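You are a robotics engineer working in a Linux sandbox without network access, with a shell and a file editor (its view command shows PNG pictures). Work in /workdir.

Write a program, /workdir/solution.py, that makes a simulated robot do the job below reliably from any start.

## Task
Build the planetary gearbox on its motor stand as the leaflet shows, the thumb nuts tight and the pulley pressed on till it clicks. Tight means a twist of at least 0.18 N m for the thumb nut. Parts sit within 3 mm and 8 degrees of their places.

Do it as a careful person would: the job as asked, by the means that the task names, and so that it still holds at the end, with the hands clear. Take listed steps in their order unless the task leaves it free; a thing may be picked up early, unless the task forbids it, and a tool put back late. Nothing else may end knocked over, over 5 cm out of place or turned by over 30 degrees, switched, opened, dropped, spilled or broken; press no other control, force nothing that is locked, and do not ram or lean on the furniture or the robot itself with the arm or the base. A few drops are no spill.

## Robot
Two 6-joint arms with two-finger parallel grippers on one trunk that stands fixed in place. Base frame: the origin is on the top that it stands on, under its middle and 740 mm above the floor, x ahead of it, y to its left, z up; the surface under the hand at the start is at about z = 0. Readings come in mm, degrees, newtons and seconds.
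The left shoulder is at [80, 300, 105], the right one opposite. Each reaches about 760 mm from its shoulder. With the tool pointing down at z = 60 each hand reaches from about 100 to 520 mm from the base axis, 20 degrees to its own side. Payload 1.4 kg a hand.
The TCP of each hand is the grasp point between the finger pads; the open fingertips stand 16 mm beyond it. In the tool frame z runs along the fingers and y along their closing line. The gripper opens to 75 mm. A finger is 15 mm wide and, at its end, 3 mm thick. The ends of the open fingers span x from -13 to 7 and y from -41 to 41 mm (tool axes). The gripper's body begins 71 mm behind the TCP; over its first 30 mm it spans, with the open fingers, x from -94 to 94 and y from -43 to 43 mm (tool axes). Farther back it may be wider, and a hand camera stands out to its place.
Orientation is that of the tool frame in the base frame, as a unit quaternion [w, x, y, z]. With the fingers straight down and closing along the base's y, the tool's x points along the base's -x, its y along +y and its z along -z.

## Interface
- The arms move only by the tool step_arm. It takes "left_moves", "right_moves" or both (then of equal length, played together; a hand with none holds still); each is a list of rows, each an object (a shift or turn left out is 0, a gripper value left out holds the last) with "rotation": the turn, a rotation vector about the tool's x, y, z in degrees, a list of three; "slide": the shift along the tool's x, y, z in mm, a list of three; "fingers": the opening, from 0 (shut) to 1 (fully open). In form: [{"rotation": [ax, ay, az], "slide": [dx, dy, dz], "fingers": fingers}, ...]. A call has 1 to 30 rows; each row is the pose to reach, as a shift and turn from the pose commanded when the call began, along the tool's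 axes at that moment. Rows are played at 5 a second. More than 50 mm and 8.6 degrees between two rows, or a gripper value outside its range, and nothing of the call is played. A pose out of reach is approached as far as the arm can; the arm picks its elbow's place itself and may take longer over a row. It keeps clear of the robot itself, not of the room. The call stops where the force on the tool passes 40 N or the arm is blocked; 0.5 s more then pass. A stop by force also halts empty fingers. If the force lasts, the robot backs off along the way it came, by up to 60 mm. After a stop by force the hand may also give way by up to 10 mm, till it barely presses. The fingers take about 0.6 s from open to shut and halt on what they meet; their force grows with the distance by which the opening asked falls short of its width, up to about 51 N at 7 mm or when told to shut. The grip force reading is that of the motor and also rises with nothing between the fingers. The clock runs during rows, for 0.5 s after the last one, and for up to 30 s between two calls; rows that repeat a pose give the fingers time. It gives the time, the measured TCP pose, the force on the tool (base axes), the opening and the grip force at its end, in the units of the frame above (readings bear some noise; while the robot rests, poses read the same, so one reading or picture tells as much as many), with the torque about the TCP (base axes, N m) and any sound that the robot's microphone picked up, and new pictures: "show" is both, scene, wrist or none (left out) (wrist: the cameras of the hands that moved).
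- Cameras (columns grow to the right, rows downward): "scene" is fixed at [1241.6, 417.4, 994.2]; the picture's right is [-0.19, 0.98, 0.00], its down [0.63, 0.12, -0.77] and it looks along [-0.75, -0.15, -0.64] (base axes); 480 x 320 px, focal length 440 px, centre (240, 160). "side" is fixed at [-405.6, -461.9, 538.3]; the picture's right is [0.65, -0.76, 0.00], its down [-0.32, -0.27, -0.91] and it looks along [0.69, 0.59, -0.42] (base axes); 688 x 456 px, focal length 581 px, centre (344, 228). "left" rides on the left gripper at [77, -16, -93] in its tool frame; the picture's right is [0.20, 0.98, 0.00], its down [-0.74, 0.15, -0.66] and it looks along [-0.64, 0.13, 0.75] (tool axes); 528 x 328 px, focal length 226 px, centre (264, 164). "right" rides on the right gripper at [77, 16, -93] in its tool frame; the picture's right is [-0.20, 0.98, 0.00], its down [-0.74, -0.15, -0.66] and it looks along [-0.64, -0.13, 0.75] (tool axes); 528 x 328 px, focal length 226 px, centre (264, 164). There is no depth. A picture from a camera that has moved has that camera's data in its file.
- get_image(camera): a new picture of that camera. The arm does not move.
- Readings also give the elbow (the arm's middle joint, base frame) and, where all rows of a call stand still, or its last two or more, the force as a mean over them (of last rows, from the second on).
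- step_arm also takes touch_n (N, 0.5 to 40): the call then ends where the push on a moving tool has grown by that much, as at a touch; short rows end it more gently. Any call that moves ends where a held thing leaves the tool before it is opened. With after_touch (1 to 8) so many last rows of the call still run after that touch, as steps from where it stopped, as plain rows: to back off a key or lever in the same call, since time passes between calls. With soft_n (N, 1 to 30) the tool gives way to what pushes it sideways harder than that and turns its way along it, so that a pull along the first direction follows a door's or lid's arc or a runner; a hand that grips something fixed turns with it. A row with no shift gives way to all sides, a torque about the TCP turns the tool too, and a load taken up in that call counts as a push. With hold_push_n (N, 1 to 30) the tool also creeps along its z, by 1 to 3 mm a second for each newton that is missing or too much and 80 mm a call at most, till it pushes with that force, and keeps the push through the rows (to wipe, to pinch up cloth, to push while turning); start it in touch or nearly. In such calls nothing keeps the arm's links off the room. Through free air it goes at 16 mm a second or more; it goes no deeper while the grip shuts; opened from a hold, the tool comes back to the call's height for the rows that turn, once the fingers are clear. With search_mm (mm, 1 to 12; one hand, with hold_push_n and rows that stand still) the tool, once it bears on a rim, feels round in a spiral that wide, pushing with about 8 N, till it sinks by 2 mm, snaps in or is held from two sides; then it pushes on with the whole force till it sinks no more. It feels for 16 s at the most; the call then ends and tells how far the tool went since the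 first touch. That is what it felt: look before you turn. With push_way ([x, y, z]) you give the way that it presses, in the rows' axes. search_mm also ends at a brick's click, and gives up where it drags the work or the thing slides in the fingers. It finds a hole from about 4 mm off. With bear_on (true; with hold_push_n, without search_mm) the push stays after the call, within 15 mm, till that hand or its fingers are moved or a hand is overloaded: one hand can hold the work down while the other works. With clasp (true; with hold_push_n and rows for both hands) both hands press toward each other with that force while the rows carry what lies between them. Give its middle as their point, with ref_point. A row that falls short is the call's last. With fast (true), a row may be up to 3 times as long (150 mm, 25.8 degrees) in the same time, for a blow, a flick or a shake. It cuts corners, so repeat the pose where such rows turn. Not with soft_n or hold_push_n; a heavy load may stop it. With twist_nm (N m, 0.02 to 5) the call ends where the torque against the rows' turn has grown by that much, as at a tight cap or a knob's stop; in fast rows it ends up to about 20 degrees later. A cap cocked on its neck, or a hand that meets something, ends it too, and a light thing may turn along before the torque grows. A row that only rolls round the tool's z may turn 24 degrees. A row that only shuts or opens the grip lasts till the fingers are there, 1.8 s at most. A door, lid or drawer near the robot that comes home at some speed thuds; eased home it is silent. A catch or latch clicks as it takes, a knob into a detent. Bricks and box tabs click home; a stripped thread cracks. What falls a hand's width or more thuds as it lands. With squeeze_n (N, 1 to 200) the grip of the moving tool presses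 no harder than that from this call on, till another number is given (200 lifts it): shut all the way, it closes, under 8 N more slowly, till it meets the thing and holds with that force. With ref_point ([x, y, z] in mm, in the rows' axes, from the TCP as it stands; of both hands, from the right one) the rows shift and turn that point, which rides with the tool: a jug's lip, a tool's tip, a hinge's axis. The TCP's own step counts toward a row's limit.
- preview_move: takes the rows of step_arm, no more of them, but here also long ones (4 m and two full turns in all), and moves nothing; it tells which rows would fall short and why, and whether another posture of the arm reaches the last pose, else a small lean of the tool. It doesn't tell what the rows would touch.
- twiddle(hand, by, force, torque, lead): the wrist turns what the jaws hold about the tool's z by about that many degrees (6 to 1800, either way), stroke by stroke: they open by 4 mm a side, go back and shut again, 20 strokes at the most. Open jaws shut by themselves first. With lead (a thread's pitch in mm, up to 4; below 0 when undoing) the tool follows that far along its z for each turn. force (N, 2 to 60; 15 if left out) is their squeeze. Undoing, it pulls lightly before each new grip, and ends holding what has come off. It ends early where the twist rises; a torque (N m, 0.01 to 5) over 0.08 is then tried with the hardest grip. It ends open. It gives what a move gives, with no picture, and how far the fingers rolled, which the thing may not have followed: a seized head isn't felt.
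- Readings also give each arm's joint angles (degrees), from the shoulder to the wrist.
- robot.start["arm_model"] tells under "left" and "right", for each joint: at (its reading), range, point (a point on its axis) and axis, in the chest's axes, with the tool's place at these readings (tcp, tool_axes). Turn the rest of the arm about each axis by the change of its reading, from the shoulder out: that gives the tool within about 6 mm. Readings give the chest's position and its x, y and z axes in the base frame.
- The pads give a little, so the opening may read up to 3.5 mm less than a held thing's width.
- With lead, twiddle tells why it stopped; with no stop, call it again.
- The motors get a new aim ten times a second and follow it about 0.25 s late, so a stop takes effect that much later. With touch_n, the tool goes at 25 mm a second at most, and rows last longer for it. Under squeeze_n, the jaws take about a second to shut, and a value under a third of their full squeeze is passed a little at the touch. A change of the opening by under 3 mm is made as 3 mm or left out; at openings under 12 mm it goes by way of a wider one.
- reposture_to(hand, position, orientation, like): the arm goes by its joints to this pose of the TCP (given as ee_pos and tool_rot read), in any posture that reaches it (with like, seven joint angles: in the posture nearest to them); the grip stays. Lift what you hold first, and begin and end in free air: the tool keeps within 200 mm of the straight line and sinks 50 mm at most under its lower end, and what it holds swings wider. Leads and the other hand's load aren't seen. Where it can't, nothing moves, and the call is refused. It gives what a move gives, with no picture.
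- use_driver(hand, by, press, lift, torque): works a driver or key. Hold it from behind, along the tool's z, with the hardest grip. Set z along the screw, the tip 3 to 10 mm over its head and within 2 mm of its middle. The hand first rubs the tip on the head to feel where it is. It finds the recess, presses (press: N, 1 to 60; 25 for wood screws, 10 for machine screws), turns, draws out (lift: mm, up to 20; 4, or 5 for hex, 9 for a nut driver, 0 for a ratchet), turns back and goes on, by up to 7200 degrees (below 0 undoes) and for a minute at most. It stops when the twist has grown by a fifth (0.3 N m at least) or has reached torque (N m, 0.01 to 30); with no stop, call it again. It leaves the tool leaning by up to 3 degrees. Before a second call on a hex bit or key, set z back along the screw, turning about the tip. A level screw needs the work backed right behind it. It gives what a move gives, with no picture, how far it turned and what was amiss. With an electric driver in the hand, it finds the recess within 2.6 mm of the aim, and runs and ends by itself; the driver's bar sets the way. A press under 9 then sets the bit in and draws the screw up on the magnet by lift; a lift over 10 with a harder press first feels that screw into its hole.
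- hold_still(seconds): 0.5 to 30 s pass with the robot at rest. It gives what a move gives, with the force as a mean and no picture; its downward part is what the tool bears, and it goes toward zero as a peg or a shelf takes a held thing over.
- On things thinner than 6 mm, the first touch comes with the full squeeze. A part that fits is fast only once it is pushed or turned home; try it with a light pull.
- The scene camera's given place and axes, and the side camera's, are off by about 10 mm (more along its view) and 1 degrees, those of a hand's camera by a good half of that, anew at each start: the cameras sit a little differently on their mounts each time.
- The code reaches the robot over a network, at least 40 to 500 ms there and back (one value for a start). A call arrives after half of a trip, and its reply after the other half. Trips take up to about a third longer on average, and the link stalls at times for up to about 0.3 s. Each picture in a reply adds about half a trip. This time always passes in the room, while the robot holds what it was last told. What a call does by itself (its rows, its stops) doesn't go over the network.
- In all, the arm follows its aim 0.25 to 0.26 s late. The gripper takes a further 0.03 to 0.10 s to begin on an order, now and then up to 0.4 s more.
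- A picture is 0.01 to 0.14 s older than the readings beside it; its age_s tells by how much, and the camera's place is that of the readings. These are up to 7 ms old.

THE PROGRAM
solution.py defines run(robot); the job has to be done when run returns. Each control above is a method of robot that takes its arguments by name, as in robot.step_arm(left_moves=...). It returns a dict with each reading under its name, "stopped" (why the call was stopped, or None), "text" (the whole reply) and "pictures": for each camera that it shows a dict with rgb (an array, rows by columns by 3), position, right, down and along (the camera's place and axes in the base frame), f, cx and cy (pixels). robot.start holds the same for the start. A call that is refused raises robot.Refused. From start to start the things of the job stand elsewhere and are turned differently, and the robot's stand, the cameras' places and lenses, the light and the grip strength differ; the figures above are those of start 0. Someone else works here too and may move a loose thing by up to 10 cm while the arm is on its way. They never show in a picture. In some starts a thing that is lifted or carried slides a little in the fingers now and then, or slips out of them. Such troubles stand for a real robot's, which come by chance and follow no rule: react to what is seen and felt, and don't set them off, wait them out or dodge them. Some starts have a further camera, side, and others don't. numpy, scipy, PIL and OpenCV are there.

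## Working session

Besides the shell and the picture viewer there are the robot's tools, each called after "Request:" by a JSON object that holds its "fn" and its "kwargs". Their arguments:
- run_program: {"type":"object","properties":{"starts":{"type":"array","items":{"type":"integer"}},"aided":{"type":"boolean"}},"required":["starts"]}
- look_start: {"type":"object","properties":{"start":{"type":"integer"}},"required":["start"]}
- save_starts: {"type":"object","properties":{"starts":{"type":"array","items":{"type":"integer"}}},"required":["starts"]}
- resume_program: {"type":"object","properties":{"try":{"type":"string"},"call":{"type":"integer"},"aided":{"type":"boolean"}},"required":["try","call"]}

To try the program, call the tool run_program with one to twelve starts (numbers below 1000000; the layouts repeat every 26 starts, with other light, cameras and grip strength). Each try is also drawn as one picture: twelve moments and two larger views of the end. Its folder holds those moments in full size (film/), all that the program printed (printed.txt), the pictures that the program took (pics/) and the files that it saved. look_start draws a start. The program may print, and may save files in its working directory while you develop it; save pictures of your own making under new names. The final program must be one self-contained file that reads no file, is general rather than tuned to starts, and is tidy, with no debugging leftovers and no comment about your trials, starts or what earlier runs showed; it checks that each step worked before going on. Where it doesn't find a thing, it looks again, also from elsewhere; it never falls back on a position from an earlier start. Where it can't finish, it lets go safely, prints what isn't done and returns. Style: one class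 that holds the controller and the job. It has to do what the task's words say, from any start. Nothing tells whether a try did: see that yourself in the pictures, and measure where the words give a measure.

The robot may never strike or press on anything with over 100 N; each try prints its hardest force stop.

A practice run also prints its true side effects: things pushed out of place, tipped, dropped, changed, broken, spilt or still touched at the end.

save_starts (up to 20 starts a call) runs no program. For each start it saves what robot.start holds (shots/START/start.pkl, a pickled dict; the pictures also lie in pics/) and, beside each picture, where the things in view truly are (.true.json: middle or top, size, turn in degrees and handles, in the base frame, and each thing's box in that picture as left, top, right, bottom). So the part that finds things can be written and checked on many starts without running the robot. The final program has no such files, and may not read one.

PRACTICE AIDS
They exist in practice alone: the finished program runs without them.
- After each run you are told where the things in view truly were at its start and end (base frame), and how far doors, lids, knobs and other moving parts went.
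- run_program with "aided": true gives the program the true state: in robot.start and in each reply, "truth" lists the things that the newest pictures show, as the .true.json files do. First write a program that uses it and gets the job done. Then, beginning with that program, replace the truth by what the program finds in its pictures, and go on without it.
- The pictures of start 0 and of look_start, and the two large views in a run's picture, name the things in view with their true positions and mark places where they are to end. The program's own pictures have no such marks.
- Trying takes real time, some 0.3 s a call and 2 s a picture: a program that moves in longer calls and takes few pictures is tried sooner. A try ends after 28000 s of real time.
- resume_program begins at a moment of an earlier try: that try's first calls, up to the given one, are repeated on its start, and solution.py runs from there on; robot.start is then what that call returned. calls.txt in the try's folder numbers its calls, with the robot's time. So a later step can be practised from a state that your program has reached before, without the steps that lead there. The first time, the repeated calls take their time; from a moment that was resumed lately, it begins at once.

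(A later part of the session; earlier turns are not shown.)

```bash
            qs = qs[(clear[:-1] > 15) & (overhang[:-1] < max(15, overhang[-1] - 15))]
            seen = apply(inv(self.tool(arm, qs) @ arm.mount), cells)
            scale = np.minimum(arm.sight.focal / length(seen), wanted_scale) * in_sight(arm.sight, seen)[0]
            gains = (np.maximum(scale ** 3 - searched ** 3, 0) * worth).sum(1) / wanted_scale ** 3
            options += [(gain / (1 + np.abs(q - arm.q).max() / 150), arm, q) for gain, q in zip(gains, qs)]
        gain, arm, q = max(options, key=lambda option: option[0], default=(0, None, None))
        if gain < 3:
            return False
        self.spent.add((arm.side, *q))
        self.make_way(arm)
        self.travel(arm, q, 14)
        self.look(arm)
        return True

    def make_way(self, arm):
        other = self.arms[arm is self.arms[0]]
        if length(self.where(other)[:2, 3] - other.foot[:2, 3]) > 170:
            self.park(other)

    def survey(self):
        self.spent = set()
        for _ in range(24):
            complete = all(len(self.loose(kind)) >= shape.count for kind, shape in self.shapes.items())
            if (complete and len(self.spent) >= 6) or not self.look_elsewhere(0.6):
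                break
        if not self.stand:
            raise RuntimeError('the motor stand was not found')

E
cat > z_tail.py <<'E'

def run(robot):
    Job(robot).run()
E
cat > /workdir/dev/make.sh <<'E'
cd /workdir/src; cat [a-z]_*.py > /workdir/dev/lib.py
E
cat > /workdir/dev/devjob.py <<'E'
import lib, pickle, time, os, traceback, json
from lib import *
np.set_printoptions(precision=2, suppress=True, linewidth=170)
DEG=np.array([1,1,1,57.3,57.3,57.3])
TRUE={'geared carrier plate':('geared plate',7.5),'gearbox cover':('cover',6.5),'thumb nut':('nut',0),'planet carrier':('carrier',7.5),'planet gear':('planet',0),'gearbox motor stand':('stand',10.5),'ring gear':('ring',6.5),'ball bearing':('bearing',0),'sun gear':('sun',0),'output plate':('output plate',7.5)}
def truth_parts(tr):
    out=[]
    for t in tr:
        n,off=TRUE.get(t['name'],('pulley',0)); T=place(*t['centre'][:2],t['foot_top_z'][0],t['yaw']+(180 if n in('ring','cover','stand') else 15 if n=='planet' else 0))
        out.append((n,T@place(-off),t['tilt']))
    return out
class Spy:
    def __init__(s,robot): s.r=robot; s.start=robot.start; s.Refused=getattr(robot,'Refused',Exception); s.n=0; s.truth=robot.start.get('truth'); s.t=0; s.wait=0; s.tape=[]
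    def __getattr__(s,name):
        def f(**k):
            t0=time.time(); r=getattr(s.r,name)(**k); s.n+=1; s.wait+=time.time()-t0
            s.t=r.get('time_s',s.t); s.truth=r.get('truth') or s.truth
            if r.get('pictures'): s.pic=list(r['pictures'].values())[0]
            odd={a:b for a,b in r.items() if b and not a.startswith(('left_','right_','chest','time_s','text','pictures','truth'))}
            if odd: print('   #%d t=%.0f'%(s.n,s.t),name,odd)
            return r
        return f
class Dev(Job):
    looks=0; verbose=False; keep=True
    def __init__(s,robot,state=None):
        spy=Spy(robot)
        if state is None: Job.__init__(s,spy)
        else:
            s.robot=spy; s.shapes={k:build_shape(v) for k,v in catalogue().items()}
            d=pickle.load(open(state,'rb')); spy.n=d.pop('calls'); s.__dict__.update(d)
            for p in s.parts: p.shape=s.shapes[p.kind]
    def dump(s):
        for p in s.parts: p.shape=None
        try: return pickle.dumps({**{k:v for k,v in s.__dict__.items() if k not in('robot','shapes')},'calls':s.robot.n})
        finally:
            for p in s.parts: p.shape=s.shapes[p.kind]
    def checkpoint(s,tag):
        open('ck_%s.pkl'%tag,'wb').write(s.dump()); print('== %s call %d t=%.0f real %.0f cpu %.0f'%(tag,s.robot.n,s.robot.t,s.robot.wait,time.process_time()))
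    def picture(s,arm):
        v=Job.picture(s,arm); v.rgb=s.robot.pic['rgb']; return v
    def accept(s,view,part,fit):
        view.fits[part.slot]=fit; Job.accept(s,view,part,fit)
    def look(s,arm,view=None):
        view=view or s.picture(arm); s.looks+=1
        kinds={p.slot:p.kind for p in s.parts}
        seen=Job.look(s,arm,view); kinds.update({p.slot:p.kind for p in s.parts})
        im=cv2.resize(np.uint8(255*(np.clip(getattr(view,'rgb',view.image),0,255)[:,:,::-1]/255.)**0.75),None,fx=2,fy=2,interpolation=cv2.INTER_CUBIC); txt=[]
        for k,f in view.fits.items():
            if f:
                for x,y in (project(view,apply(f.T,f.points[::2]))+0.5)*2-0.5: cv2.circle(im,(int(x*16),int(y*16)),10,(255,0,255) if f.good else (0,0,255),-1,cv2.LINE_AA,4)
                txt.append((f,kinds.get(k,'?')))
        im=cv2.rotate(im,cv2.ROTATE_180)
        for f,k in txt:
            x,y=np.array(im.shape[1::-1])-2*project(view,f.T[:3,3]); cv2.putText(im,'%s %.2f %.0f'%(k[:4],f.score,f.surprise),(int(x),int(y)+30),0,0.5,(255,255,255) if f.good else (0,0,255),1)
        cv2.putText(im,'%d %s'%(s.looks,arm.side),(5,25),0,0.9,(0,255,255),2)
        os.makedirs('look',exist_ok=True); cv2.imwrite('look/%03d.jpg'%s.looks,im)
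        bad=['%s %.2f c%.2f s%.0f e%.1f x%.1f'%(k,f.score,f.coloured,f.surprise,f.exposed,f.scale) for f,k in txt if not f.good and (s.verbose or f.scale>0.9)]
        if s.verbose: print(' look',s.looks,arm.side[0],arm.q.round(),' '.join('%s%.0f'%(k[:2],100*f.score) for f,k in txt if f.good),'BAD' if bad else '',bad or '')
        elif bad: print('   look',s.looks,'BAD',bad)
        return seen
    def report(s):
        tr=truth_parts(s.robot.truth or []); out=[]
        for p in s.parts:
            W=s.where(p); c=[(length(T[:2,3]-W[:2,3]),T) for n,T,_ in tr if n==p.kind]
            d,T=min(c,key=lambda x:x[0]) if c else (99,None)
            out.append('%s(%d,%d)'%(p.kind[:4],*W[:2,3])+('' if d>60 else '[%.0f %s]'%(d,'%.0f'%wrap(yaw_of(W)-yaw_of(T),p.shape.period) if p.turn_known else '-')))
        print(len(s.parts),' '.join(sorted(out)))
E
cat > /workdir/solution.py <<'E'
import sys; sys.path.insert(0,'/workdir/dev')
from devjob import *
def run(robot):
    j=Dev(robot); j.verbose=True
    j.wake(); j.report(); j.survey(); j.report(); j.checkpoint('survey')
    for a in j.arms: print(a.zeros.angles,gap(a.foot,a.base.T)*DEG,gap(np.eye(4),a.wrist.T)*DEG)
    cv2.imwrite('map.png',np.uint8(np.clip(128-j.off_mat,0,255)))
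E
sh /workdir/dev/make.sh; cd /workdir; python3 - <<'E'
import sys,pickle,os; sys.path.insert(0,'dev')
from devjob import *
os.makedirs('/tmp/w',exist_ok=True); d=pickle.load(open('shots/10/start.pkl','rb')); os.chdir('/tmp/w')
j=Dev(Record(start=d)); j.verbose=True
for a in j.arms:
    v=make_view(d['pictures'][a.side]); a.mount=find_mount([(v,75)],a.told); t=time.time(); j.look(a,v); print(time.time()-t); a.sight=v
    print(j.tool(a,j.lookouts(a)[28:32])[:,:3,3],tilt_of(j.tool(a,j.lookouts(a)[28:32])))
    T=j.tool(a,np.array([30,20,80,70,90,50.])); print(j.first_guess(a,T))
    t=time.time(); print(j.route(a,a.q,j.drawn_in(a,-60),14).round(),time.time()-t)
j.report()
E
```

```text
 look 1 l [ 1. 25. 74. 81. 89.  0.] ri74 ca91 ca90  
0.7448010444641113
[[230.03 289.93 175.26]
 [371.03 289.93 174.18]
 [549.37 289.91 154.15]
 [669.86 289.87 113.29]] [163.71 163.71 148.95 137.03]
[29.64 20.   85.   65.   90.   48.01]
[[  1.  25.  74.  81.  89.   0.]
 [-60. -25. 112.  82.  90.   0.]] 1.3547604084014893
 look 2 r [ 1. 26. 74. 81. 89. -1.] pl75 su66 co83 pu86 nu77  
0.764357328414917
[[ 208.03 -298.13  172.71]
 [ 348.87 -298.3   170.6 ]
 [ 528.16 -298.5   143.33]
 [ 650.35 -298.64   97.15]] [170.23 170.23 155.24 143.25]
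[29.84 20.   85.   65.   90.   50.16]
[[  1.  26.  74.  81.  89.  -1.]
 [-60. -25. 112.  82.  90.   0.]] 1.6519606113433838
8 carr(407,425) carr(462,534) cove(455,-80) nut(490,-277) plan(341,-283) pull(418,-371) ring(412,273) sun(404,-255)
```

```bash
cd /workdir; ls -la . src dev; cat dev/make.sh; cat solution.py; wc -l src/*; cat src/a_head.py src/b_shapes.py
```

```text
.:
total 44
drwxr-xr-x  9 agent agent 4096 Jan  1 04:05 .
drwxr-xr-x 22 root  root  4096 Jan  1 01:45 ..
drwxr-xr-x  3 agent agent 4096 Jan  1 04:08 dev
-rw-r--r--  1 agent agent 1461 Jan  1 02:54 layouts.py
drwxr-xr-x  2 agent agent 4096 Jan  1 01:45 pics
drwxr-xr-x 18 agent agent 4096 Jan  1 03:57 runs
drwxr-xr-x 28 agent agent 4096 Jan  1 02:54 shots
-rw-r--r--  1 agent agent  352 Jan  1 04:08 solution.py
drwxr-xr-x  2 agent agent 4096 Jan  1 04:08 src
drwxr-xr-x  3 agent agent 4096 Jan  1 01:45 start0
drwxr-xr-x  2 agent agent 4096 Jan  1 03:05 view

dev:
total 85300
drwxr-xr-x 3 agent agent     4096 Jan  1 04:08 .
drwxr-xr-x 9 agent agent     4096 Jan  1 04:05 ..
drwxr-xr-x 2 agent agent     4096 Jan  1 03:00 __pycache__
-rw-r--r-- 1 agent agent     6645 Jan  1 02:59 base.py
-rw-r--r-- 1 agent agent     4396 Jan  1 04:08 devjob.py
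-rw-r--r-- 1 agent agent     1493 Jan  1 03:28 dims.json
-rw-r--r-- 1 agent agent 29287765 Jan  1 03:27 draw.pkl
-rw-r--r-- 1 agent agent     2040 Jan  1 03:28 errfit.py
-rw-r--r-- 1 agent agent      416 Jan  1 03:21 finger.npy
-rw-r--r-- 1 agent agent     3174 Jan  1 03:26 fitdims.py
-rw-r--r-- 1 agent agent     4509 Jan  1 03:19 fitfinger.py
-rw-r--r-- 1 agent agent 27870027 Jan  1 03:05 geo.pkl
-rw-r--r-- 1 agent agent 29987121 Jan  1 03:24 geo2.pkl
-rw-r--r-- 1 agent agent    31018 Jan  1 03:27 geo3.pkl
-rw-r--r-- 1 agent agent     2544 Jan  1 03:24 hand.py
-rw-r--r-- 1 agent agent     2385 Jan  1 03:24 initgeo.py
-rw-r--r-- 1 agent agent     1652 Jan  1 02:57 kin.pkl
-rw-r--r-- 1 agent agent    63457 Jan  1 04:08 lib.py
-rw-r--r-- 1 agent agent       54 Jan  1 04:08 make.sh
-rw-r--r-- 1 agent agent     4914 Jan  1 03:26 models.py
-rw-r--r-- 1 agent agent      713 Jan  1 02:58 sheet.py
-rw-r--r-- 1 agent agent      759 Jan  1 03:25 showfit.py
-rw-r--r-- 1 agent agent     8058 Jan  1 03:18 vis.py

src:
total 92
drwxr-xr-x 2 agent agent  4096 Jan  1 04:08 .
drwxr-xr-x 9 agent agent  4096 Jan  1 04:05 ..
-rw-r--r-- 1 agent agent  2492 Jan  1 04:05 a_head.py
-rw-r--r-- 1 agent agent 10660 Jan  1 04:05 b_shapes.py
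-rw-r--r-- 1 agent agent  4662 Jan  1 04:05 c_hand.py
-rw-r--r-- 1 agent agent  8753 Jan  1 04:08 d_vision.py
-rw-r--r-- 1 agent agent  6785 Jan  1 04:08 e_filter.py
-rw-r--r-- 1 agent agent 13358 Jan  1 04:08 f_see.py
-rw-r--r-- 1 agent agent 13117 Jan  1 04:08 g_move.py
-rw-r--r-- 1 agent agent  3592 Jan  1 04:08 h_find.py
-rw-r--r-- 1 agent agent    38 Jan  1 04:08 z_tail.py
cd /workdir/src; cat [a-z]_*.py > /workdir/dev/lib.py
import sys; sys.path.insert(0,'/workdir/dev')
from devjob import *
def run(robot):
    j=Dev(robot); j.verbose=True
    j.wake(); j.report(); j.survey(); j.report(); j.checkpoint('survey')
    for a in j.arms: print(a.zeros.angles,gap(a.foot,a.base.T)*DEG,gap(np.eye(4),a.wrist.T)*DEG)
    cv2.imwrite('map.png',np.uint8(np.clip(128-j.off_mat,0,255)))
   93 src/a_head.py
  203 src/b_shapes.py
   89 src/c_hand.py
  168 src/d_vision.py
  142 src/e_filter.py
  239 src/f_see.py
  230 src/g_move.py
   67 src/h_find.py
    3 src/z_tail.py
 1234 total
"""Builds the planetary gearbox on its motor stand.

The hand cameras find the parts by colour and measure them by fitting edge
models. One Kalman filter holds the places of all parts and the errors of both
arms. Lengths are in mm, joint angles in degrees, small turns in radians.
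"""
import itertools
from types import SimpleNamespace as Record

import cv2
import numpy as np
from scipy.sparse.csgraph import dijkstra
from scipy.spatial import cKDTree
from scipy.spatial.transform import Rotation

cv2.setNumThreads(1)

# ---------------------------------------------------------------- poses


def unit(v):
    return v / (np.linalg.norm(v, axis=-1, keepdims=True) + 1e-12)


def length(v):
    return np.linalg.norm(v, axis=-1)


def wrap(angle, period):
    return (angle + period / 2) % period - period / 2


def cross_matrix(v):
    return np.cross(np.eye(3), np.asarray(v)[..., None, :])


def pose(step):
    """The pose of a shift and a rotation vector, or the poses of many."""
    step = np.array(step, float)
    T = np.zeros(step.shape[:-1] + (4, 4))
    T[..., :3, :3] = Rotation.from_rotvec(step.reshape(-1, 6)[:, 3:]).as_matrix().reshape(T.shape[:-2] + (3, 3))
    T[..., :3, 3] = step[..., :3]
    T[..., 3, 3] = 1
    return T


def place(x=0., y=0., z=0., yaw=0.):
    x, y, z, yaw = np.broadcast_arrays(x, y, z, yaw)
    return pose(np.stack([x, y, z, 0 * x, 0 * x, np.radians(yaw)], -1))


def axes_pose(axes, origin):
    U, _, V = np.linalg.svd(np.transpose(axes))
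    T = place(*origin)
    T[:3, :3] = U @ V
    return T


inv = np.linalg.inv


def gap(A, B):
    """The shift and rotation vector from pose A to pose B, in A's axes."""
    D = inv(A) @ B
    turn = Rotation.from_matrix(D[..., :3, :3].reshape(-1, 3, 3)).as_rotvec()
    return np.concatenate([D[..., :3, 3], turn.reshape(D.shape[:-2] + (3,))], -1)


def apply(T, points):
    return points @ np.swapaxes(T[..., :3, :3], -1, -2) + T[..., None, :3, 3]


def adjoint(T):
    R = T[:3, :3]
    return np.block([[R, cross_matrix(T[:3, 3]) @ R], [np.zeros((3, 3)), R]])


def yaw_of(T):
    return np.degrees(np.arctan2(T[..., 1, 0], T[..., 0, 0]))


def tilt_of(T):
    return np.degrees(np.arccos(np.clip(T[..., 2, 2], -1, 1)))


def spread(*sigmas):
    """Variances of three shifts (mm) and three turns (degrees)."""
    return np.r_[sigmas[:3], np.radians(sigmas[3:])] ** 2


def polar(radius, angle):
    return np.stack([radius * np.cos(np.radians(angle)), radius * np.sin(np.radians(angle))], -1)


# ---------------------------------------------------------------- the parts

THIRDS = np.array([0., 120., 240.])
STUDS, PINS = polar(58, THIRDS), polar(30, THIRDS)
DECK, STAGE, STUD_TOP = 56., 24.5, 122.
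MAT, PLAIN, RED, ORANGE, YELLOW, BLUE = range(6)


def circle(radius, at=(0, 0), n=36):
    return polar(radius, np.arange(n) * 360 / n) + at


def threefold(outline):
    return np.vstack([outline @ place(yaw=a)[:2, :2].T for a in THIRDS])


def triangle(reach, corner):
    return threefold(polar(corner, np.linspace(-60, 60, 9)) + (reach, 0))


def lugged_disc():
    return threefold(np.vstack([polar(8.05, np.linspace(-90, 90, 11)) + STUDS[0],
                                polar(53, np.linspace(8.74, 111.26, 28))]))


def loft(rings, hole=False, blind=False, creased=True, weight=1.):
    """A solid or a hole through stacked outlines; weight tells how well its edges show."""
    return Record(rings=np.array(rings, float), hole=hole, blind=blind, creased=creased, weight=weight)


def prism(outline, *heights, **options):
    return loft([np.c_[outline, np.full(len(outline), z)] for z in heights], **options)


def post(radius, at, foot, top, chamfer, n=24, **options):
    profile = (radius, foot), (radius, top - chamfer), (radius - chamfer, top)
    return loft([np.c_[circle(r, at, n), np.full(n, z)] for r, z in profile], **options)


def teeth(count, root, tip, widths, foot, top, turn=0., weight=0.6):
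    def section(z, narrowing, slope):
        side = np.array([[r, -w / 2 * narrowing, z + slope * k] for r, w, k in
                         zip((root, (root + tip) / 2, tip), widths, (0, 0.5, 1))])
        return np.vstack([side, side[::-1] * (1, -1, 1)])[::1 if tip > root else -1]
    rings = np.array([section(foot, 0.1, 1.4), section(foot + 1.8, 1, 0),
                      section(top - 1.8, 1, 0), section(top, 0.1, -1.4)])
    return [loft(apply(place(yaw=turn + 360 * i / count), rings), creased=False, weight=weight)
            for i in range(count)]


def gear(foot, top):
    return [prism(circle(12), foot, top)] + teeth(12, 12, 17.05, (3.7, 2.9, 1.7), foot, top)


def holed_plate():
    return [prism(triangle(30, 9.2), 0, 4)] + [prism(circle(5.05, p, 24), 0, 4, hole=True) for p in PINS]


def stud_holes(top):
    return [prism(circle(3.3, s, 16), 0, top, hole=True) for s in STUDS]


def across(width, height, turns, at=(0, 0), cost=0.):
    """Grips: the middle, the fingertips' height, the turn of the closing line, the width and a cost."""
    return [(*at, height, turn, width, cost) for turn in turns]


def catalogue():
    """Every kind of part: its solids, colour, number, period of symmetry and grips."""
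    any_way, tooth_gaps = np.arange(0, 360, 15), np.arange(15, 360, 30)
    arc = np.linspace(-26.6, 26.6, 4)
    window = np.vstack([polar(42.85, arc), polar(21, arc[::-1])])
    return {
        'stand': Record(
            colour=PLAIN, count=1, period=120, grips=[],
            lofts=[prism(triangle(58, 16), 0, 6, weight=0.5), prism(circle(30), 6, 48, weight=0),
                   prism(lugged_disc(), 48, DECK), prism(circle(17.7), DECK, DECK + 4.3)]
            + [prism(circle(7, s, 24), 6, 48, weight=0.3) for s in STUDS]
            + [post(2.85, s, DECK, STUD_TOP, 0.8, weight=0.6) for s in STUDS]),
        'shaft': Record(
            colour=PLAIN, count=0, period=60, grips=[],
            lofts=[post(5.5, (0, 0), 0, 12, 1, n=6)]),
        'carrier': Record(
            colour=PLAIN, count=2, period=120,
            lofts=[prism(triangle(30, 9.2), 0, 4.2), prism(circle(18.15, n=48), 0, 4.2, hole=True)]
            + [post(4.85, p, 4.2, 23, 1.3, creased=False) for p in PINS],
            grips=[g for a, p in zip(THIRDS, PINS) for g in
                   across(61.7, 11, (a + 90, a + 270), -p / 2) + across(9.7, 9, any_way[::2], p, cost=3)]),
        'sun': Record(
            colour=YELLOW, count=1, period=60, grips=across(33.5, 4.5, tooth_gaps),
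            lofts=gear(0, 14) + [prism(circle(5.82, n=6), 0, 14, hole=True, weight=1.5)]),
        'planet': Record(
            colour=RED, count=6, period=30, grips=across(33.5, 4.5, tooth_gaps),
            lofts=gear(0, 14) + [prism(circle(5.05, n=24), 0, 14, hole=True)]),
        'ring': Record(
            colour=BLUE, count=2, period=120,
            lofts=[prism(lugged_disc(), 0, STAGE), prism(circle(47.9, n=72), 0, STAGE, hole=True, weight=0.5)]
            + stud_holes(STAGE) + teeth(36, 47.9, 43, (4.8, 3.6, 1.9), 0, STAGE, weight=0.2),
            grips=[g for a in range(5, 360, 10) if abs(wrap(a, 120)) > 20
                   for g in across(11, 14.5, (a, a + 180), polar(47.7, a))]),
        'geared plate': Record(
            colour=YELLOW, count=1, period=120, grips=across(33.5, 12.5, tooth_gaps),
            lofts=holed_plate() + [prism(circle(17.9, n=48), 4, 8.5, weight=0.4)] + gear(8.5, 23.5)),
        'output plate': Record(
            colour=ORANGE, count=1, period=120, grips=across(14, 18, any_way),
            lofts=holed_plate() + [post(7, (0, 0), 4, 35.7, 1, creased=False)]),
        'cover': Record(
            colour=PLAIN, count=1, period=120, grips=across(42, 6.5, any_way),
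            lofts=[prism(lugged_disc(), 0, 5), prism(circle(21, n=48), 5, 13),
                   prism(circle(16.2, n=48), 5, 13, hole=True, blind=True), prism(circle(8.85), 0, 5, hole=True)]
            + stud_holes(5) + [prism(window @ place(yaw=a + 60)[:2, :2].T, 0, 5, hole=True) for a in THIRDS]),
        'nut': Record(
            colour=PLAIN, count=3, period=0, grips=across(25.5, 3.5, any_way),
            lofts=[prism(circle(7.1), 0, 4.3, weight=0.2), prism(circle(12.7), 4.3, 13.2),
                   prism(circle(4.6, n=16), 13.2, 13.3, weight=1.5),
                   prism(circle(3.2, n=16), 0, 13.3, hole=True, weight=1.5)]),
        'bearing': Record(
            colour=PLAIN, count=1, period=0, grips=across(32, 3, any_way),
            lofts=[prism(circle(16.05, n=48), 0, 9), prism(circle(13.25), 8.9, 9, hole=True),
                   prism(circle(9.95), 8.9, 9), prism(circle(7.35), 0, 9, hole=True)]),
        'pulley': Record(
            colour=PLAIN, count=1, period=0, grips=across(40, 3, any_way),
            lofts=[prism(circle(20.1, n=48), 0, 1.5), prism(circle(17, n=48), 1.5, 16.5, weight=0.3),
                   prism(circle(20.1, n=48), 16.5, 18), prism(circle(7.35), 0, 18, hole=True)]),
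    }


def edge_model(lofts, step=1.5):
    """Points on the edges of the solids, with their direction and the normals of both faces."""
    rows = []
    for solid in lofts:
        S = solid.rings[:, ::-1] if solid.hole else solid.rings
        N = np.roll(S, -1, 1)
        walls = unit(np.cross(N[:-1] - S[:-1] + N[1:] - S[1:], S[1:] - S[:-1] + N[1:] - N[:-1]))
        up = np.zeros_like(walls[:1]) + (0, 0, 1)
        faces = np.concatenate([up if solid.blind else -up, walls, up])
        for rim, group in (1, (S, N, faces[:-1], faces[1:])), (0, (S[:-1], S[1:], np.roll(walls, 1, 1), walls)):
            A, B, one, other = (x.reshape(-1, 3) for x in group)
            crease = ((one * other).sum(1) < 0.8) & bool(solid.creased and rim)
            size = length(B - A)
            count = np.maximum(1, np.round(size / step)).astype(int)
            weight = solid.weight * np.minimum(size / count / step, 1) * np.where(one[:, 2] < -0.99, 0.5, 1)
            i = np.repeat(np.arange(len(A)), count * (size > 0.3) * (weight > 0))
            t = (np.arange(len(i)) - np.searchsorted(i, i) + 0.5) / count[i]
            rows.append(np.c_[A[i] + (B - A)[i] * t[:, None], unit(B - A)[i], one[i], other[i], crease[i], weight[i]])
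    E = np.vstack(rows)
    return Record(points=E[:, :3], ways=E[:, 3:6], one=E[:, 6:9], other=E[:, 9:12],
                  crease=E[:, 12] > 0, weights=E[:, 13])


def build_shape(kind):
    """Adds to a catalogue entry its edges, half-millimetre voxels, surface and top faces."""
    shape = Record(**vars(kind), **vars(edge_model(kind.lofts)))
    corners = np.vstack([solid.rings.reshape(-1, 3) for solid in kind.lofts])
    shape.low, shape.high = corners.min(0) - 1, corners.max(0) + 1
    shape.radius, shape.height = length(corners[:, :2]).max(), corners[:, 2].max()
    shape.hull = np.vstack([solid.rings[:, ::2].reshape(-1, 3) for solid in kind.lofts if not solid.hole])
    V = np.zeros(np.ceil((shape.high - shape.low) * 2).astype(int)[::-1], np.uint8)
    for solid in kind.lofts:
        levels = solid.rings[:, :, 2].mean(1)
        for k, z in enumerate(shape.low[2] + (np.arange(len(V)) + 0.5) / 2):
            if levels[0] <= z < levels[-1]:
                j = np.searchsorted(levels, z, 'right') - 1
                t = (z - levels[j]) / (levels[j + 1] - levels[j])
                outline = (solid.rings[j] * (1 - t) + solid.rings[j + 1] * t - shape.low)[:, :2]
                cv2.fillPoly(V[k], [np.round((outline * 2 - 0.5) * 16).astype(np.int32)], int(not solid.hole), shift=4)

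    def core(voxels, size=3):
        inner = np.array([cv2.erode(layer, np.ones((size, size), np.uint8)) for layer in voxels])
        inner[1:-1] &= inner[:-2] & inner[2:]
        return inner

    coarse = np.ascontiguousarray(V[::2, ::2, ::2])
    surface = np.argwhere(coarse > core(coarse))[:, ::-1] + shape.low + 0.25
    shape.tree = cKDTree(surface)
    shape.sparse = surface[np.unique(np.floor(surface / 7), axis=0, return_index=True)[1]]
    top = (len(coarse) - coarse[::-1].argmax(0)) * coarse.any(0)
    top = top.astype(np.uint8)
    flat = np.argwhere((top > 0) & (cv2.erode(top, np.ones((3, 3))) == top))
    flat = flat[::len(flat) // 150 + 1]
    shape.skin = np.c_[flat[:, ::-1], top[tuple(flat.T)]] + shape.low + 0.25
    shape.voxels = core(V).view(bool)
    return shape


def hidden(shape, points, eye):
    """Which of the points the shape hides from the eye, all in the shape's frame."""
    rays = unit(eye - points)
    rays = np.where(np.abs(rays) < 1e-6, 1e-6, rays)
    a, b = (shape.low - points) / rays, (shape.high - points) / rays
    enter, leave = np.maximum(np.minimum(a, b).max(1), 0.6), np.maximum(a, b).min(1)
    result = np.zeros(len(points), bool)
    i = np.nonzero(leave > enter)[0]
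    if len(i):
        samples = np.linspace(0, 1, int(min((leave - enter)[i].max() / 0.9 + 2, 110)))
        t = (enter[i, None] + (leave - enter)[i, None] * samples).astype(np.float32)
        start, way = np.float32(2 * (points[i] - shape.low)), np.float32(2 * rays[i])
        cells = [np.clip((start[:, c, None] + way[:, c, None] * t).astype(np.int32), 0, shape.voxels.shape[2 - c] - 1)
                 for c in (2, 1, 0)]
        result[i] = shape.voxels[tuple(cells)].any(1)
    return result
```

```bash
cd /workdir; cat src/c_hand.py src/d_vision.py
```

```text
# ---------------------------------------------------------------- the robot

JOINTS = [0, 1, 3, 4, 5, 6]
FRICTION = np.array([0.3, 0.8, 0.5, 0.6, 0.75, 0.45])  # degrees of command that a joint ignores
FULL_OPENING = 75.
DOWN = np.diag([-1., 1., -1., 1.])
# Sections of a finger in the tool frame: z, back and front x, inner and outer y.
FINGER = np.array([[-63, -84.4, 0.0, 3.9, 29.3], [-51, -67.0, 4.4, 3.2, 25.1], [-36, -51.2, 6.4, 2.4, 17.1],
                   [-21, -37.5, 6.0, 1.3, 11.0], [-9, -26.7, 5.5, 0.6, 7.0], [-1, -19.8, 5.8, 0.2, 5.6],
                   [5, -14.2, 5.8, 0, 4.5], [10, -9.7, 5.9, 0, 3.6], [15, -5.0, 5.8, 0, 2.7]])
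TIP = np.array([0.4, 0., 15.])
PINCH = np.array([-1.5, 0., 10.])
# Spheres (x, y, z, radius) round the gripper's body, and round the mast between the arms.
GRIPPER = np.array([[-44, 0, -130, 42], [-44, 0, -90, 32], [25, 0, -115, 16]]
                   + [[x, y, -82, 22] for x in (-74, -44, -12) for y in (-28, 0, 28)], float)
MAST = np.array([[*p, 25, 27] for p in circle(27, n=8)] + [[0, 0, 75, 45]]
                + [[-0.3 * (z - 70), 0, z, 30] for z in range(110, 660, 25)], float)


def finger_rings(opening):
    rings = np.array([[[back, inner, z], [front, inner, z], [front, outer, z], [back, 0.8 * outer + 0.2 * inner, z]]
                      for z, back, front, inner, outer in FINGER]) + (0, opening / 2, 0)
    return rings, (rings * (1, -1, 1))[:, ::-1]


def finger_spheres(opening):
    """Points on both fingers' surfaces, closer together towards the tips."""
    spheres = []
    for z in np.r_[np.arange(-63, -20, 7), np.arange(-16, 0, 4), 3, 6, 9, 12, 15]:
        back, front, inner, outer = (np.interp(z, FINGER[:, 0], FINGER[:, c]) for c in range(1, 5))
        radius = (outer - inner) / 2
        middle = opening / 2 + inner + radius
        row = np.linspace(back + radius, front - radius, int((front - back) / (radius + 1.5)) + 1)
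        spheres += [[x, side * middle, min(z, TIP[2] - radius), radius] for x in row for side in (-1, 1)]
    return np.array(spheres)


def tool_grips(shape, tilts):
    """The tool's poses in a part's frame for all its grips, each leant about the closing line."""
    corners = finger_rings(0)[0].reshape(-1, 3)
    grips = []
    for tilt in tilts:
        lean = DOWN @ pose([0, 0, 0, 0, -np.radians(tilt), 0]) @ place(*-PINCH)
        lowest = apply(lean, corners)[:, 2].min()
        grips += [Record(T=place(x, y, z - lowest, turn - 90) @ lean, width=width, tilt=tilt,
                         cost=cost + (tilt / 20) ** 2) for x, y, z, turn, width, cost in shape.grips]
    return grips


def chain(arm, q):
    """How each link is displaced from the arm model's posture, at joint angles q."""
    angle = np.radians(q - arm.at)[..., None, None]
    R = np.eye(3) + np.sin(angle) * arm.cross + (1 - np.cos(angle)) * (arm.cross @ arm.cross)
    T = np.zeros(R.shape[:-2] + (4, 4))
    T[..., :3, :3], T[..., 3, 3] = R, 1
    T[..., :3, 3] = arm.pivots - (R @ arm.pivots[..., None])[..., 0]
    for j in range(1, 6):
        T[..., j, :, :] = T[..., j - 1, :, :] @ T[..., j, :, :]
    return T


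def joint_twists(arm, links, about):
    """How the point about moves and the tool turns for a radian of each joint."""
    axes = (links[..., :3, :3] @ arm.axes[..., None])[..., 0]
    pivots = (links[..., :3, :3] @ arm.pivots[..., None])[..., 0] + links[..., :3, 3]
    return np.swapaxes(np.concatenate([np.cross(axes, about[..., None, :] - pivots), axes], -1), -1, -2)


def solve_joints(arm, goals, q, low, high, firmness=200., rounds=25):
    """Joint angles for tool poses, begun at q, and by how much they miss; firmness weighs the turn."""
    q = np.clip(np.broadcast_to(q, goals.shape[:-2] + (6,)), low, high)
    weights = np.array([1, 1, 1, firmness, firmness, firmness])
    for _ in range(rounds):
        links = chain(arm, q)
        T = links[..., 5, :, :] @ arm.home
        miss = (T[..., :3, :3] @ gap(T, goals).reshape(q.shape[:-1] + (2, 3, 1))[..., 0].swapaxes(-1, -2))
        miss = miss.swapaxes(-1, -2).reshape(q.shape) * weights
        if np.abs(miss).max() < 0.01:
            break
        J = joint_twists(arm, links, T[..., :3, 3]) * weights[:, None]
        pull = (miss[..., None, :] @ J)[..., 0, :]
        J = J * ~(((q <= low) & (pull < 0)) | ((q >= high) & (pull > 0)))[..., None, :]
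        Jt = np.swapaxes(J, -1, -2)
        damping = (20 + 10 * length(miss))[..., None, None] * np.eye(6)
        step = np.degrees(np.linalg.solve(Jt @ J + damping, Jt @ miss[..., None]))[..., 0]
        q = np.clip(q + step / np.maximum(1, np.abs(step).max(-1, keepdims=True) / 25), low, high)
    return q, length(miss)


# ---------------------------------------------------------------- pictures


def make_view(picture):
    """A picture with what the edge fits need of it."""
    image = cv2.GaussianBlur(picture['rgb'].astype(np.float32), (0, 0), 0.6)
    gx, gy = cv2.Sobel(image, -1, 1, 0, scale=1 / 8), cv2.Sobel(image, -1, 0, 1, scale=1 / 8)
    xx, xy, yy = (gx * gx).sum(2), (gx * gy).sum(2), (gy * gy).sum(2)
    grain = np.dstack([xx - yy, 2 * xy]) / (xx + yy + 1e-3)[..., None]
    return Record(image=image, grain=grain, contrast=np.sqrt(xx + yy), focal=picture['f'],
                  centre=np.array([picture['cx'], picture['cy']]) - 0.5, free=np.ones(image.shape[:2], bool),
                  told=axes_pose([picture['right'], picture['down'], picture['along']], picture['position']))


def colour_labels(view, mat):
    """Labels each pixel by its colour beside the mat's; also gives the mat's colour in this picture."""
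    logs = np.log(cv2.GaussianBlur(view.image, (0, 0), 0.6) + 12)
    chroma = logs[..., ::2] - logs[..., 1:2]
    greenish = (chroma.sum(2) < -0.2) & (chroma[..., 0] < -0.08) & (chroma[..., 1] < 0.08) & view.free
    if greenish.mean() > 0.05:
        mat = np.median(chroma[greenish], 0)
    cast = (mat[0] - mat[1] + 0.4 * -mat.sum()) / 2
    red, blue = chroma[..., 0] - cast, chroma[..., 1] + cast
    labels = np.where(red + blue < 0.45 * mat.sum(), MAT, PLAIN).astype(np.uint8)
    labels[(blue > 0.08) & (blue - red > 0.4)] = BLUE
    warm = (red - blue > 0.4) & (red > -0.1)
    hue = blue / np.minimum(blue - red, -0.01)
    labels[warm] = np.where(hue > 0.78, YELLOW, ORANGE)[warm]
    labels[(red > 0.2) & (hue < 0.35)] = RED
    return labels, mat


def project(view, points):
    return points[..., :2] / np.maximum(points[..., 2:], 1) * view.focal + view.centre


def in_sight(view, points):
    """Which points of the camera's frame fall on the free part of the picture, and their pixels."""
    height, width = view.free.shape
    pixels = np.round(project(view, points))
    inside = (points[..., 2] > 15) & (pixels > 2).all(-1) & (pixels < (width - 3, height - 3)).all(-1)
    column, row = np.moveaxis((pixels * inside[..., None]).astype(int), -1, 0)
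    return inside & view.free[row, column], (row, column)


def outline_mask(view, groups, grow=0):
    """The pixels within the convex outline of each group of points of the camera's frame."""
    mask = np.zeros(view.free.shape, np.uint8)
    for points in groups:
        pixels = np.round(np.clip(project(view, points), -3000, 3000)).astype(np.int32)
        cv2.fillConvexPoly(mask, cv2.convexHull(pixels), 1)
    return cv2.dilate(mask, np.ones((2 * grow + 1,) * 2, np.uint8)) > 0


def unhidden(view, T, points, blockers):
    """The indices of the points of a part at T that are in sight and behind none of the blockers."""
    i = np.nonzero(in_sight(view, apply(T, points))[0])[0]
    for shape, B in blockers:
        back = inv(B)
        i = i[~hidden(shape, apply(back @ T, points[i]), back[:3, 3])]
    return i


def contour(shape, T, every=1):
    """The indices of the model's edge points that face the camera as an outline or a crease."""
    rays = unit(inv(T)[:3, 3] - shape.points)
    one, other = (shape.one * rays).sum(1) > 0, (shape.other * rays).sum(1) > 0
    showing = ((one ^ other) | (shape.crease & one)) & (np.abs((shape.ways * rays).sum(1)) < 0.95)
    return np.nonzero(showing)[0][::every]


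def edge_pixels(view, T, points, ways):
    """Where edge points lie in the picture, and their normals there."""
    pixels = project(view, apply(T, points))
    along = unit(project(view, apply(T, points + 0.1 * ways)) - pixels)
    return pixels, along[:, ::-1] * (1, -1)


def doubled(normals):
    return np.c_[normals[:, 0] ** 2 - normals[:, 1] ** 2, 2 * normals[:, 0] * normals[:, 1]]


def shift_scores(view, pixels, normals, weights, reach):
    """How well edges lie on those of the picture, for every shift up to reach."""
    if not hasattr(view, 'edges'):
        strength = view.contrast / (view.contrast + 8) * view.free
        view.edges = cv2.GaussianBlur(view.grain * np.float32(strength[..., None]), (0, 0), 1)
    low = np.floor(pixels.min(0)).astype(int)
    size = np.ceil(pixels.max(0)).astype(int) - low + 1
    template = np.zeros((size[1], size[0], 2), np.float32)
    np.add.at(template, tuple(np.round(pixels - low).astype(int).T[::-1]), doubled(normals) * weights[:, None])
    padded = cv2.copyMakeBorder(view.edges, *[reach] * 4, cv2.BORDER_CONSTANT)
    window = padded[low[1]:low[1] + size[1] + 2 * reach, low[0]:low[0] + size[0] + 2 * reach]
    return cv2.matchTemplate(window, template, cv2.TM_CCORR) / weights.sum()


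def fit_edges(view, T, points, ways, weights, prior, prior_info, widths):
    """Moves the pose T till the edge points lie on the picture's edges, matching within ever fewer pixels."""
    rows = np.arange(len(points))
    for width in widths:
        pixels, normals = edge_pixels(view, T, points, ways)
        steps = np.arange(-np.ceil(2.5 * width) - 1, np.ceil(2.5 * width) + 1.01, 0.5)
        x, y = np.float32(pixels.T[..., None] + normals.T[..., None] * steps)
        profile = cv2.remap(view.image, x, y, cv2.INTER_CUBIC, borderMode=cv2.BORDER_REPLICATE)
        slope = length(profile[:, 2:] - profile[:, :-2])
        before, peak, after = slope[:, :-2], slope[:, 1:-1], slope[:, 2:]
        is_peak = (peak >= before) & (peak > after)
        offsets = steps[2:-2] + is_peak * 0.25 * (before - after) / np.minimum(before - 2 * peak + after, -1e-6)
        agreement = (cv2.remap(view.grain, x, y, cv2.INTER_LINEAR)[:, 2:-2] * doubled(normals)[:, None]).sum(2)
        strength = is_peak * peak ** 2 / (peak ** 2 + 60) * np.clip(0.2 + agreement, 0, 1)
        seen = apply(T, points)
        pull = (np.c_[normals, -(normals * seen[:, :2]).sum(1) / seen[:, 2]] * view.focal / seen[:, 2:]) @ T[:3, :3]
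        J = np.c_[pull, np.cross(points, pull)]
        step, away = np.zeros(6), gap(prior, T)
        for _ in range(4):
            misses = offsets - (J @ step)[:, None]
            liking = strength * np.exp(-0.5 * (misses / width) ** 2)
            best = (liking * np.minimum(peak, 60) ** 0.5).argmax(1)
            trust = weights * liking[rows, best]
            info, force = (J.T * trust) @ J, J.T @ (trust * misses[rows, best])
            change = np.linalg.solve(info + prior_info, force - prior_info @ (away + step))
            step += change
        T = T @ pose(step)
    away = gap(prior, T)
    return Record(T=T, info=info, force=force - info @ change, score=trust.sum() / weights.sum(),
                  surprise=away @ prior_info @ away)


def finger_edges(opening, eye):
    """The fingers' outline as seen from the eye: points and directions in the tool frame."""
    model = edge_model([loft(rings[1:], creased=False) for rings in finger_rings(opening)], 2.)
    i = contour(model, place(*-eye))
    i = i[model.points[i, 2] > FINGER[1, 0] + 0.1]
    return model.points[i], model.ways[i]


def find_mount(shots, told):
    """The camera's pose on the tool, from pictures of the fingers at known openings."""
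    def outline(view, opening, T):
        points, ways = finger_edges(opening, inv(T)[:3, 3])
        i = in_sight(view, apply(T, points))[0]
        return points[i], ways[i], np.ones(i.sum())

    trials = []
    for depth in range(-27, 28, 3):
        T, scores = place(z=depth) @ inv(told), 0
        for view, opening in shots:
            points, ways, weights = outline(view, opening, T)
            scores = scores + shift_scores(view, *edge_pixels(view, T, points, ways), weights * (points[:, 2] > -35), 34)
        shift = (np.array(np.unravel_index(scores.argmax(), scores.shape))[::-1] - 34) * T[2, 3] / view.focal
        trials.append((scores.max(), place(*shift) @ T))
    T = max(trials, key=lambda trial: trial[0])[1]
    to_camera = adjoint(inv(told))
    prior_info = to_camera.T @ np.diag(1 / spread(4, 4, 9, 0.4, 0.4, 0.4)) @ to_camera
    for width in 4, 3, 2, 1.5, 1, 0.8, 0.8:
        fits = [fit_edges(view, T, *outline(view, opening, T), T, 1e9 * np.eye(6), [width]) for view, opening in shots]
        T = T @ pose(np.linalg.solve(sum(f.info for f in fits) + prior_info,
                                     sum(f.force for f in fits) - prior_info @ gap(inv(told), T)))
    return inv(T)


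def mask_hand(view, mount, opening):
    """Takes the gripper out of the free part of a hand camera's picture."""
    groups = [rings[k:k + 2].reshape(-1, 3) for rings in finger_rings(opening) for k in range(len(FINGER) - 1)]
    groups.append(np.array(list(itertools.product((-96, 12), (-70, 70), (-100, -64))), float))
    view.free &= ~outline_mask(view, [apply(inv(mount), points) for points in groups], 2)
```

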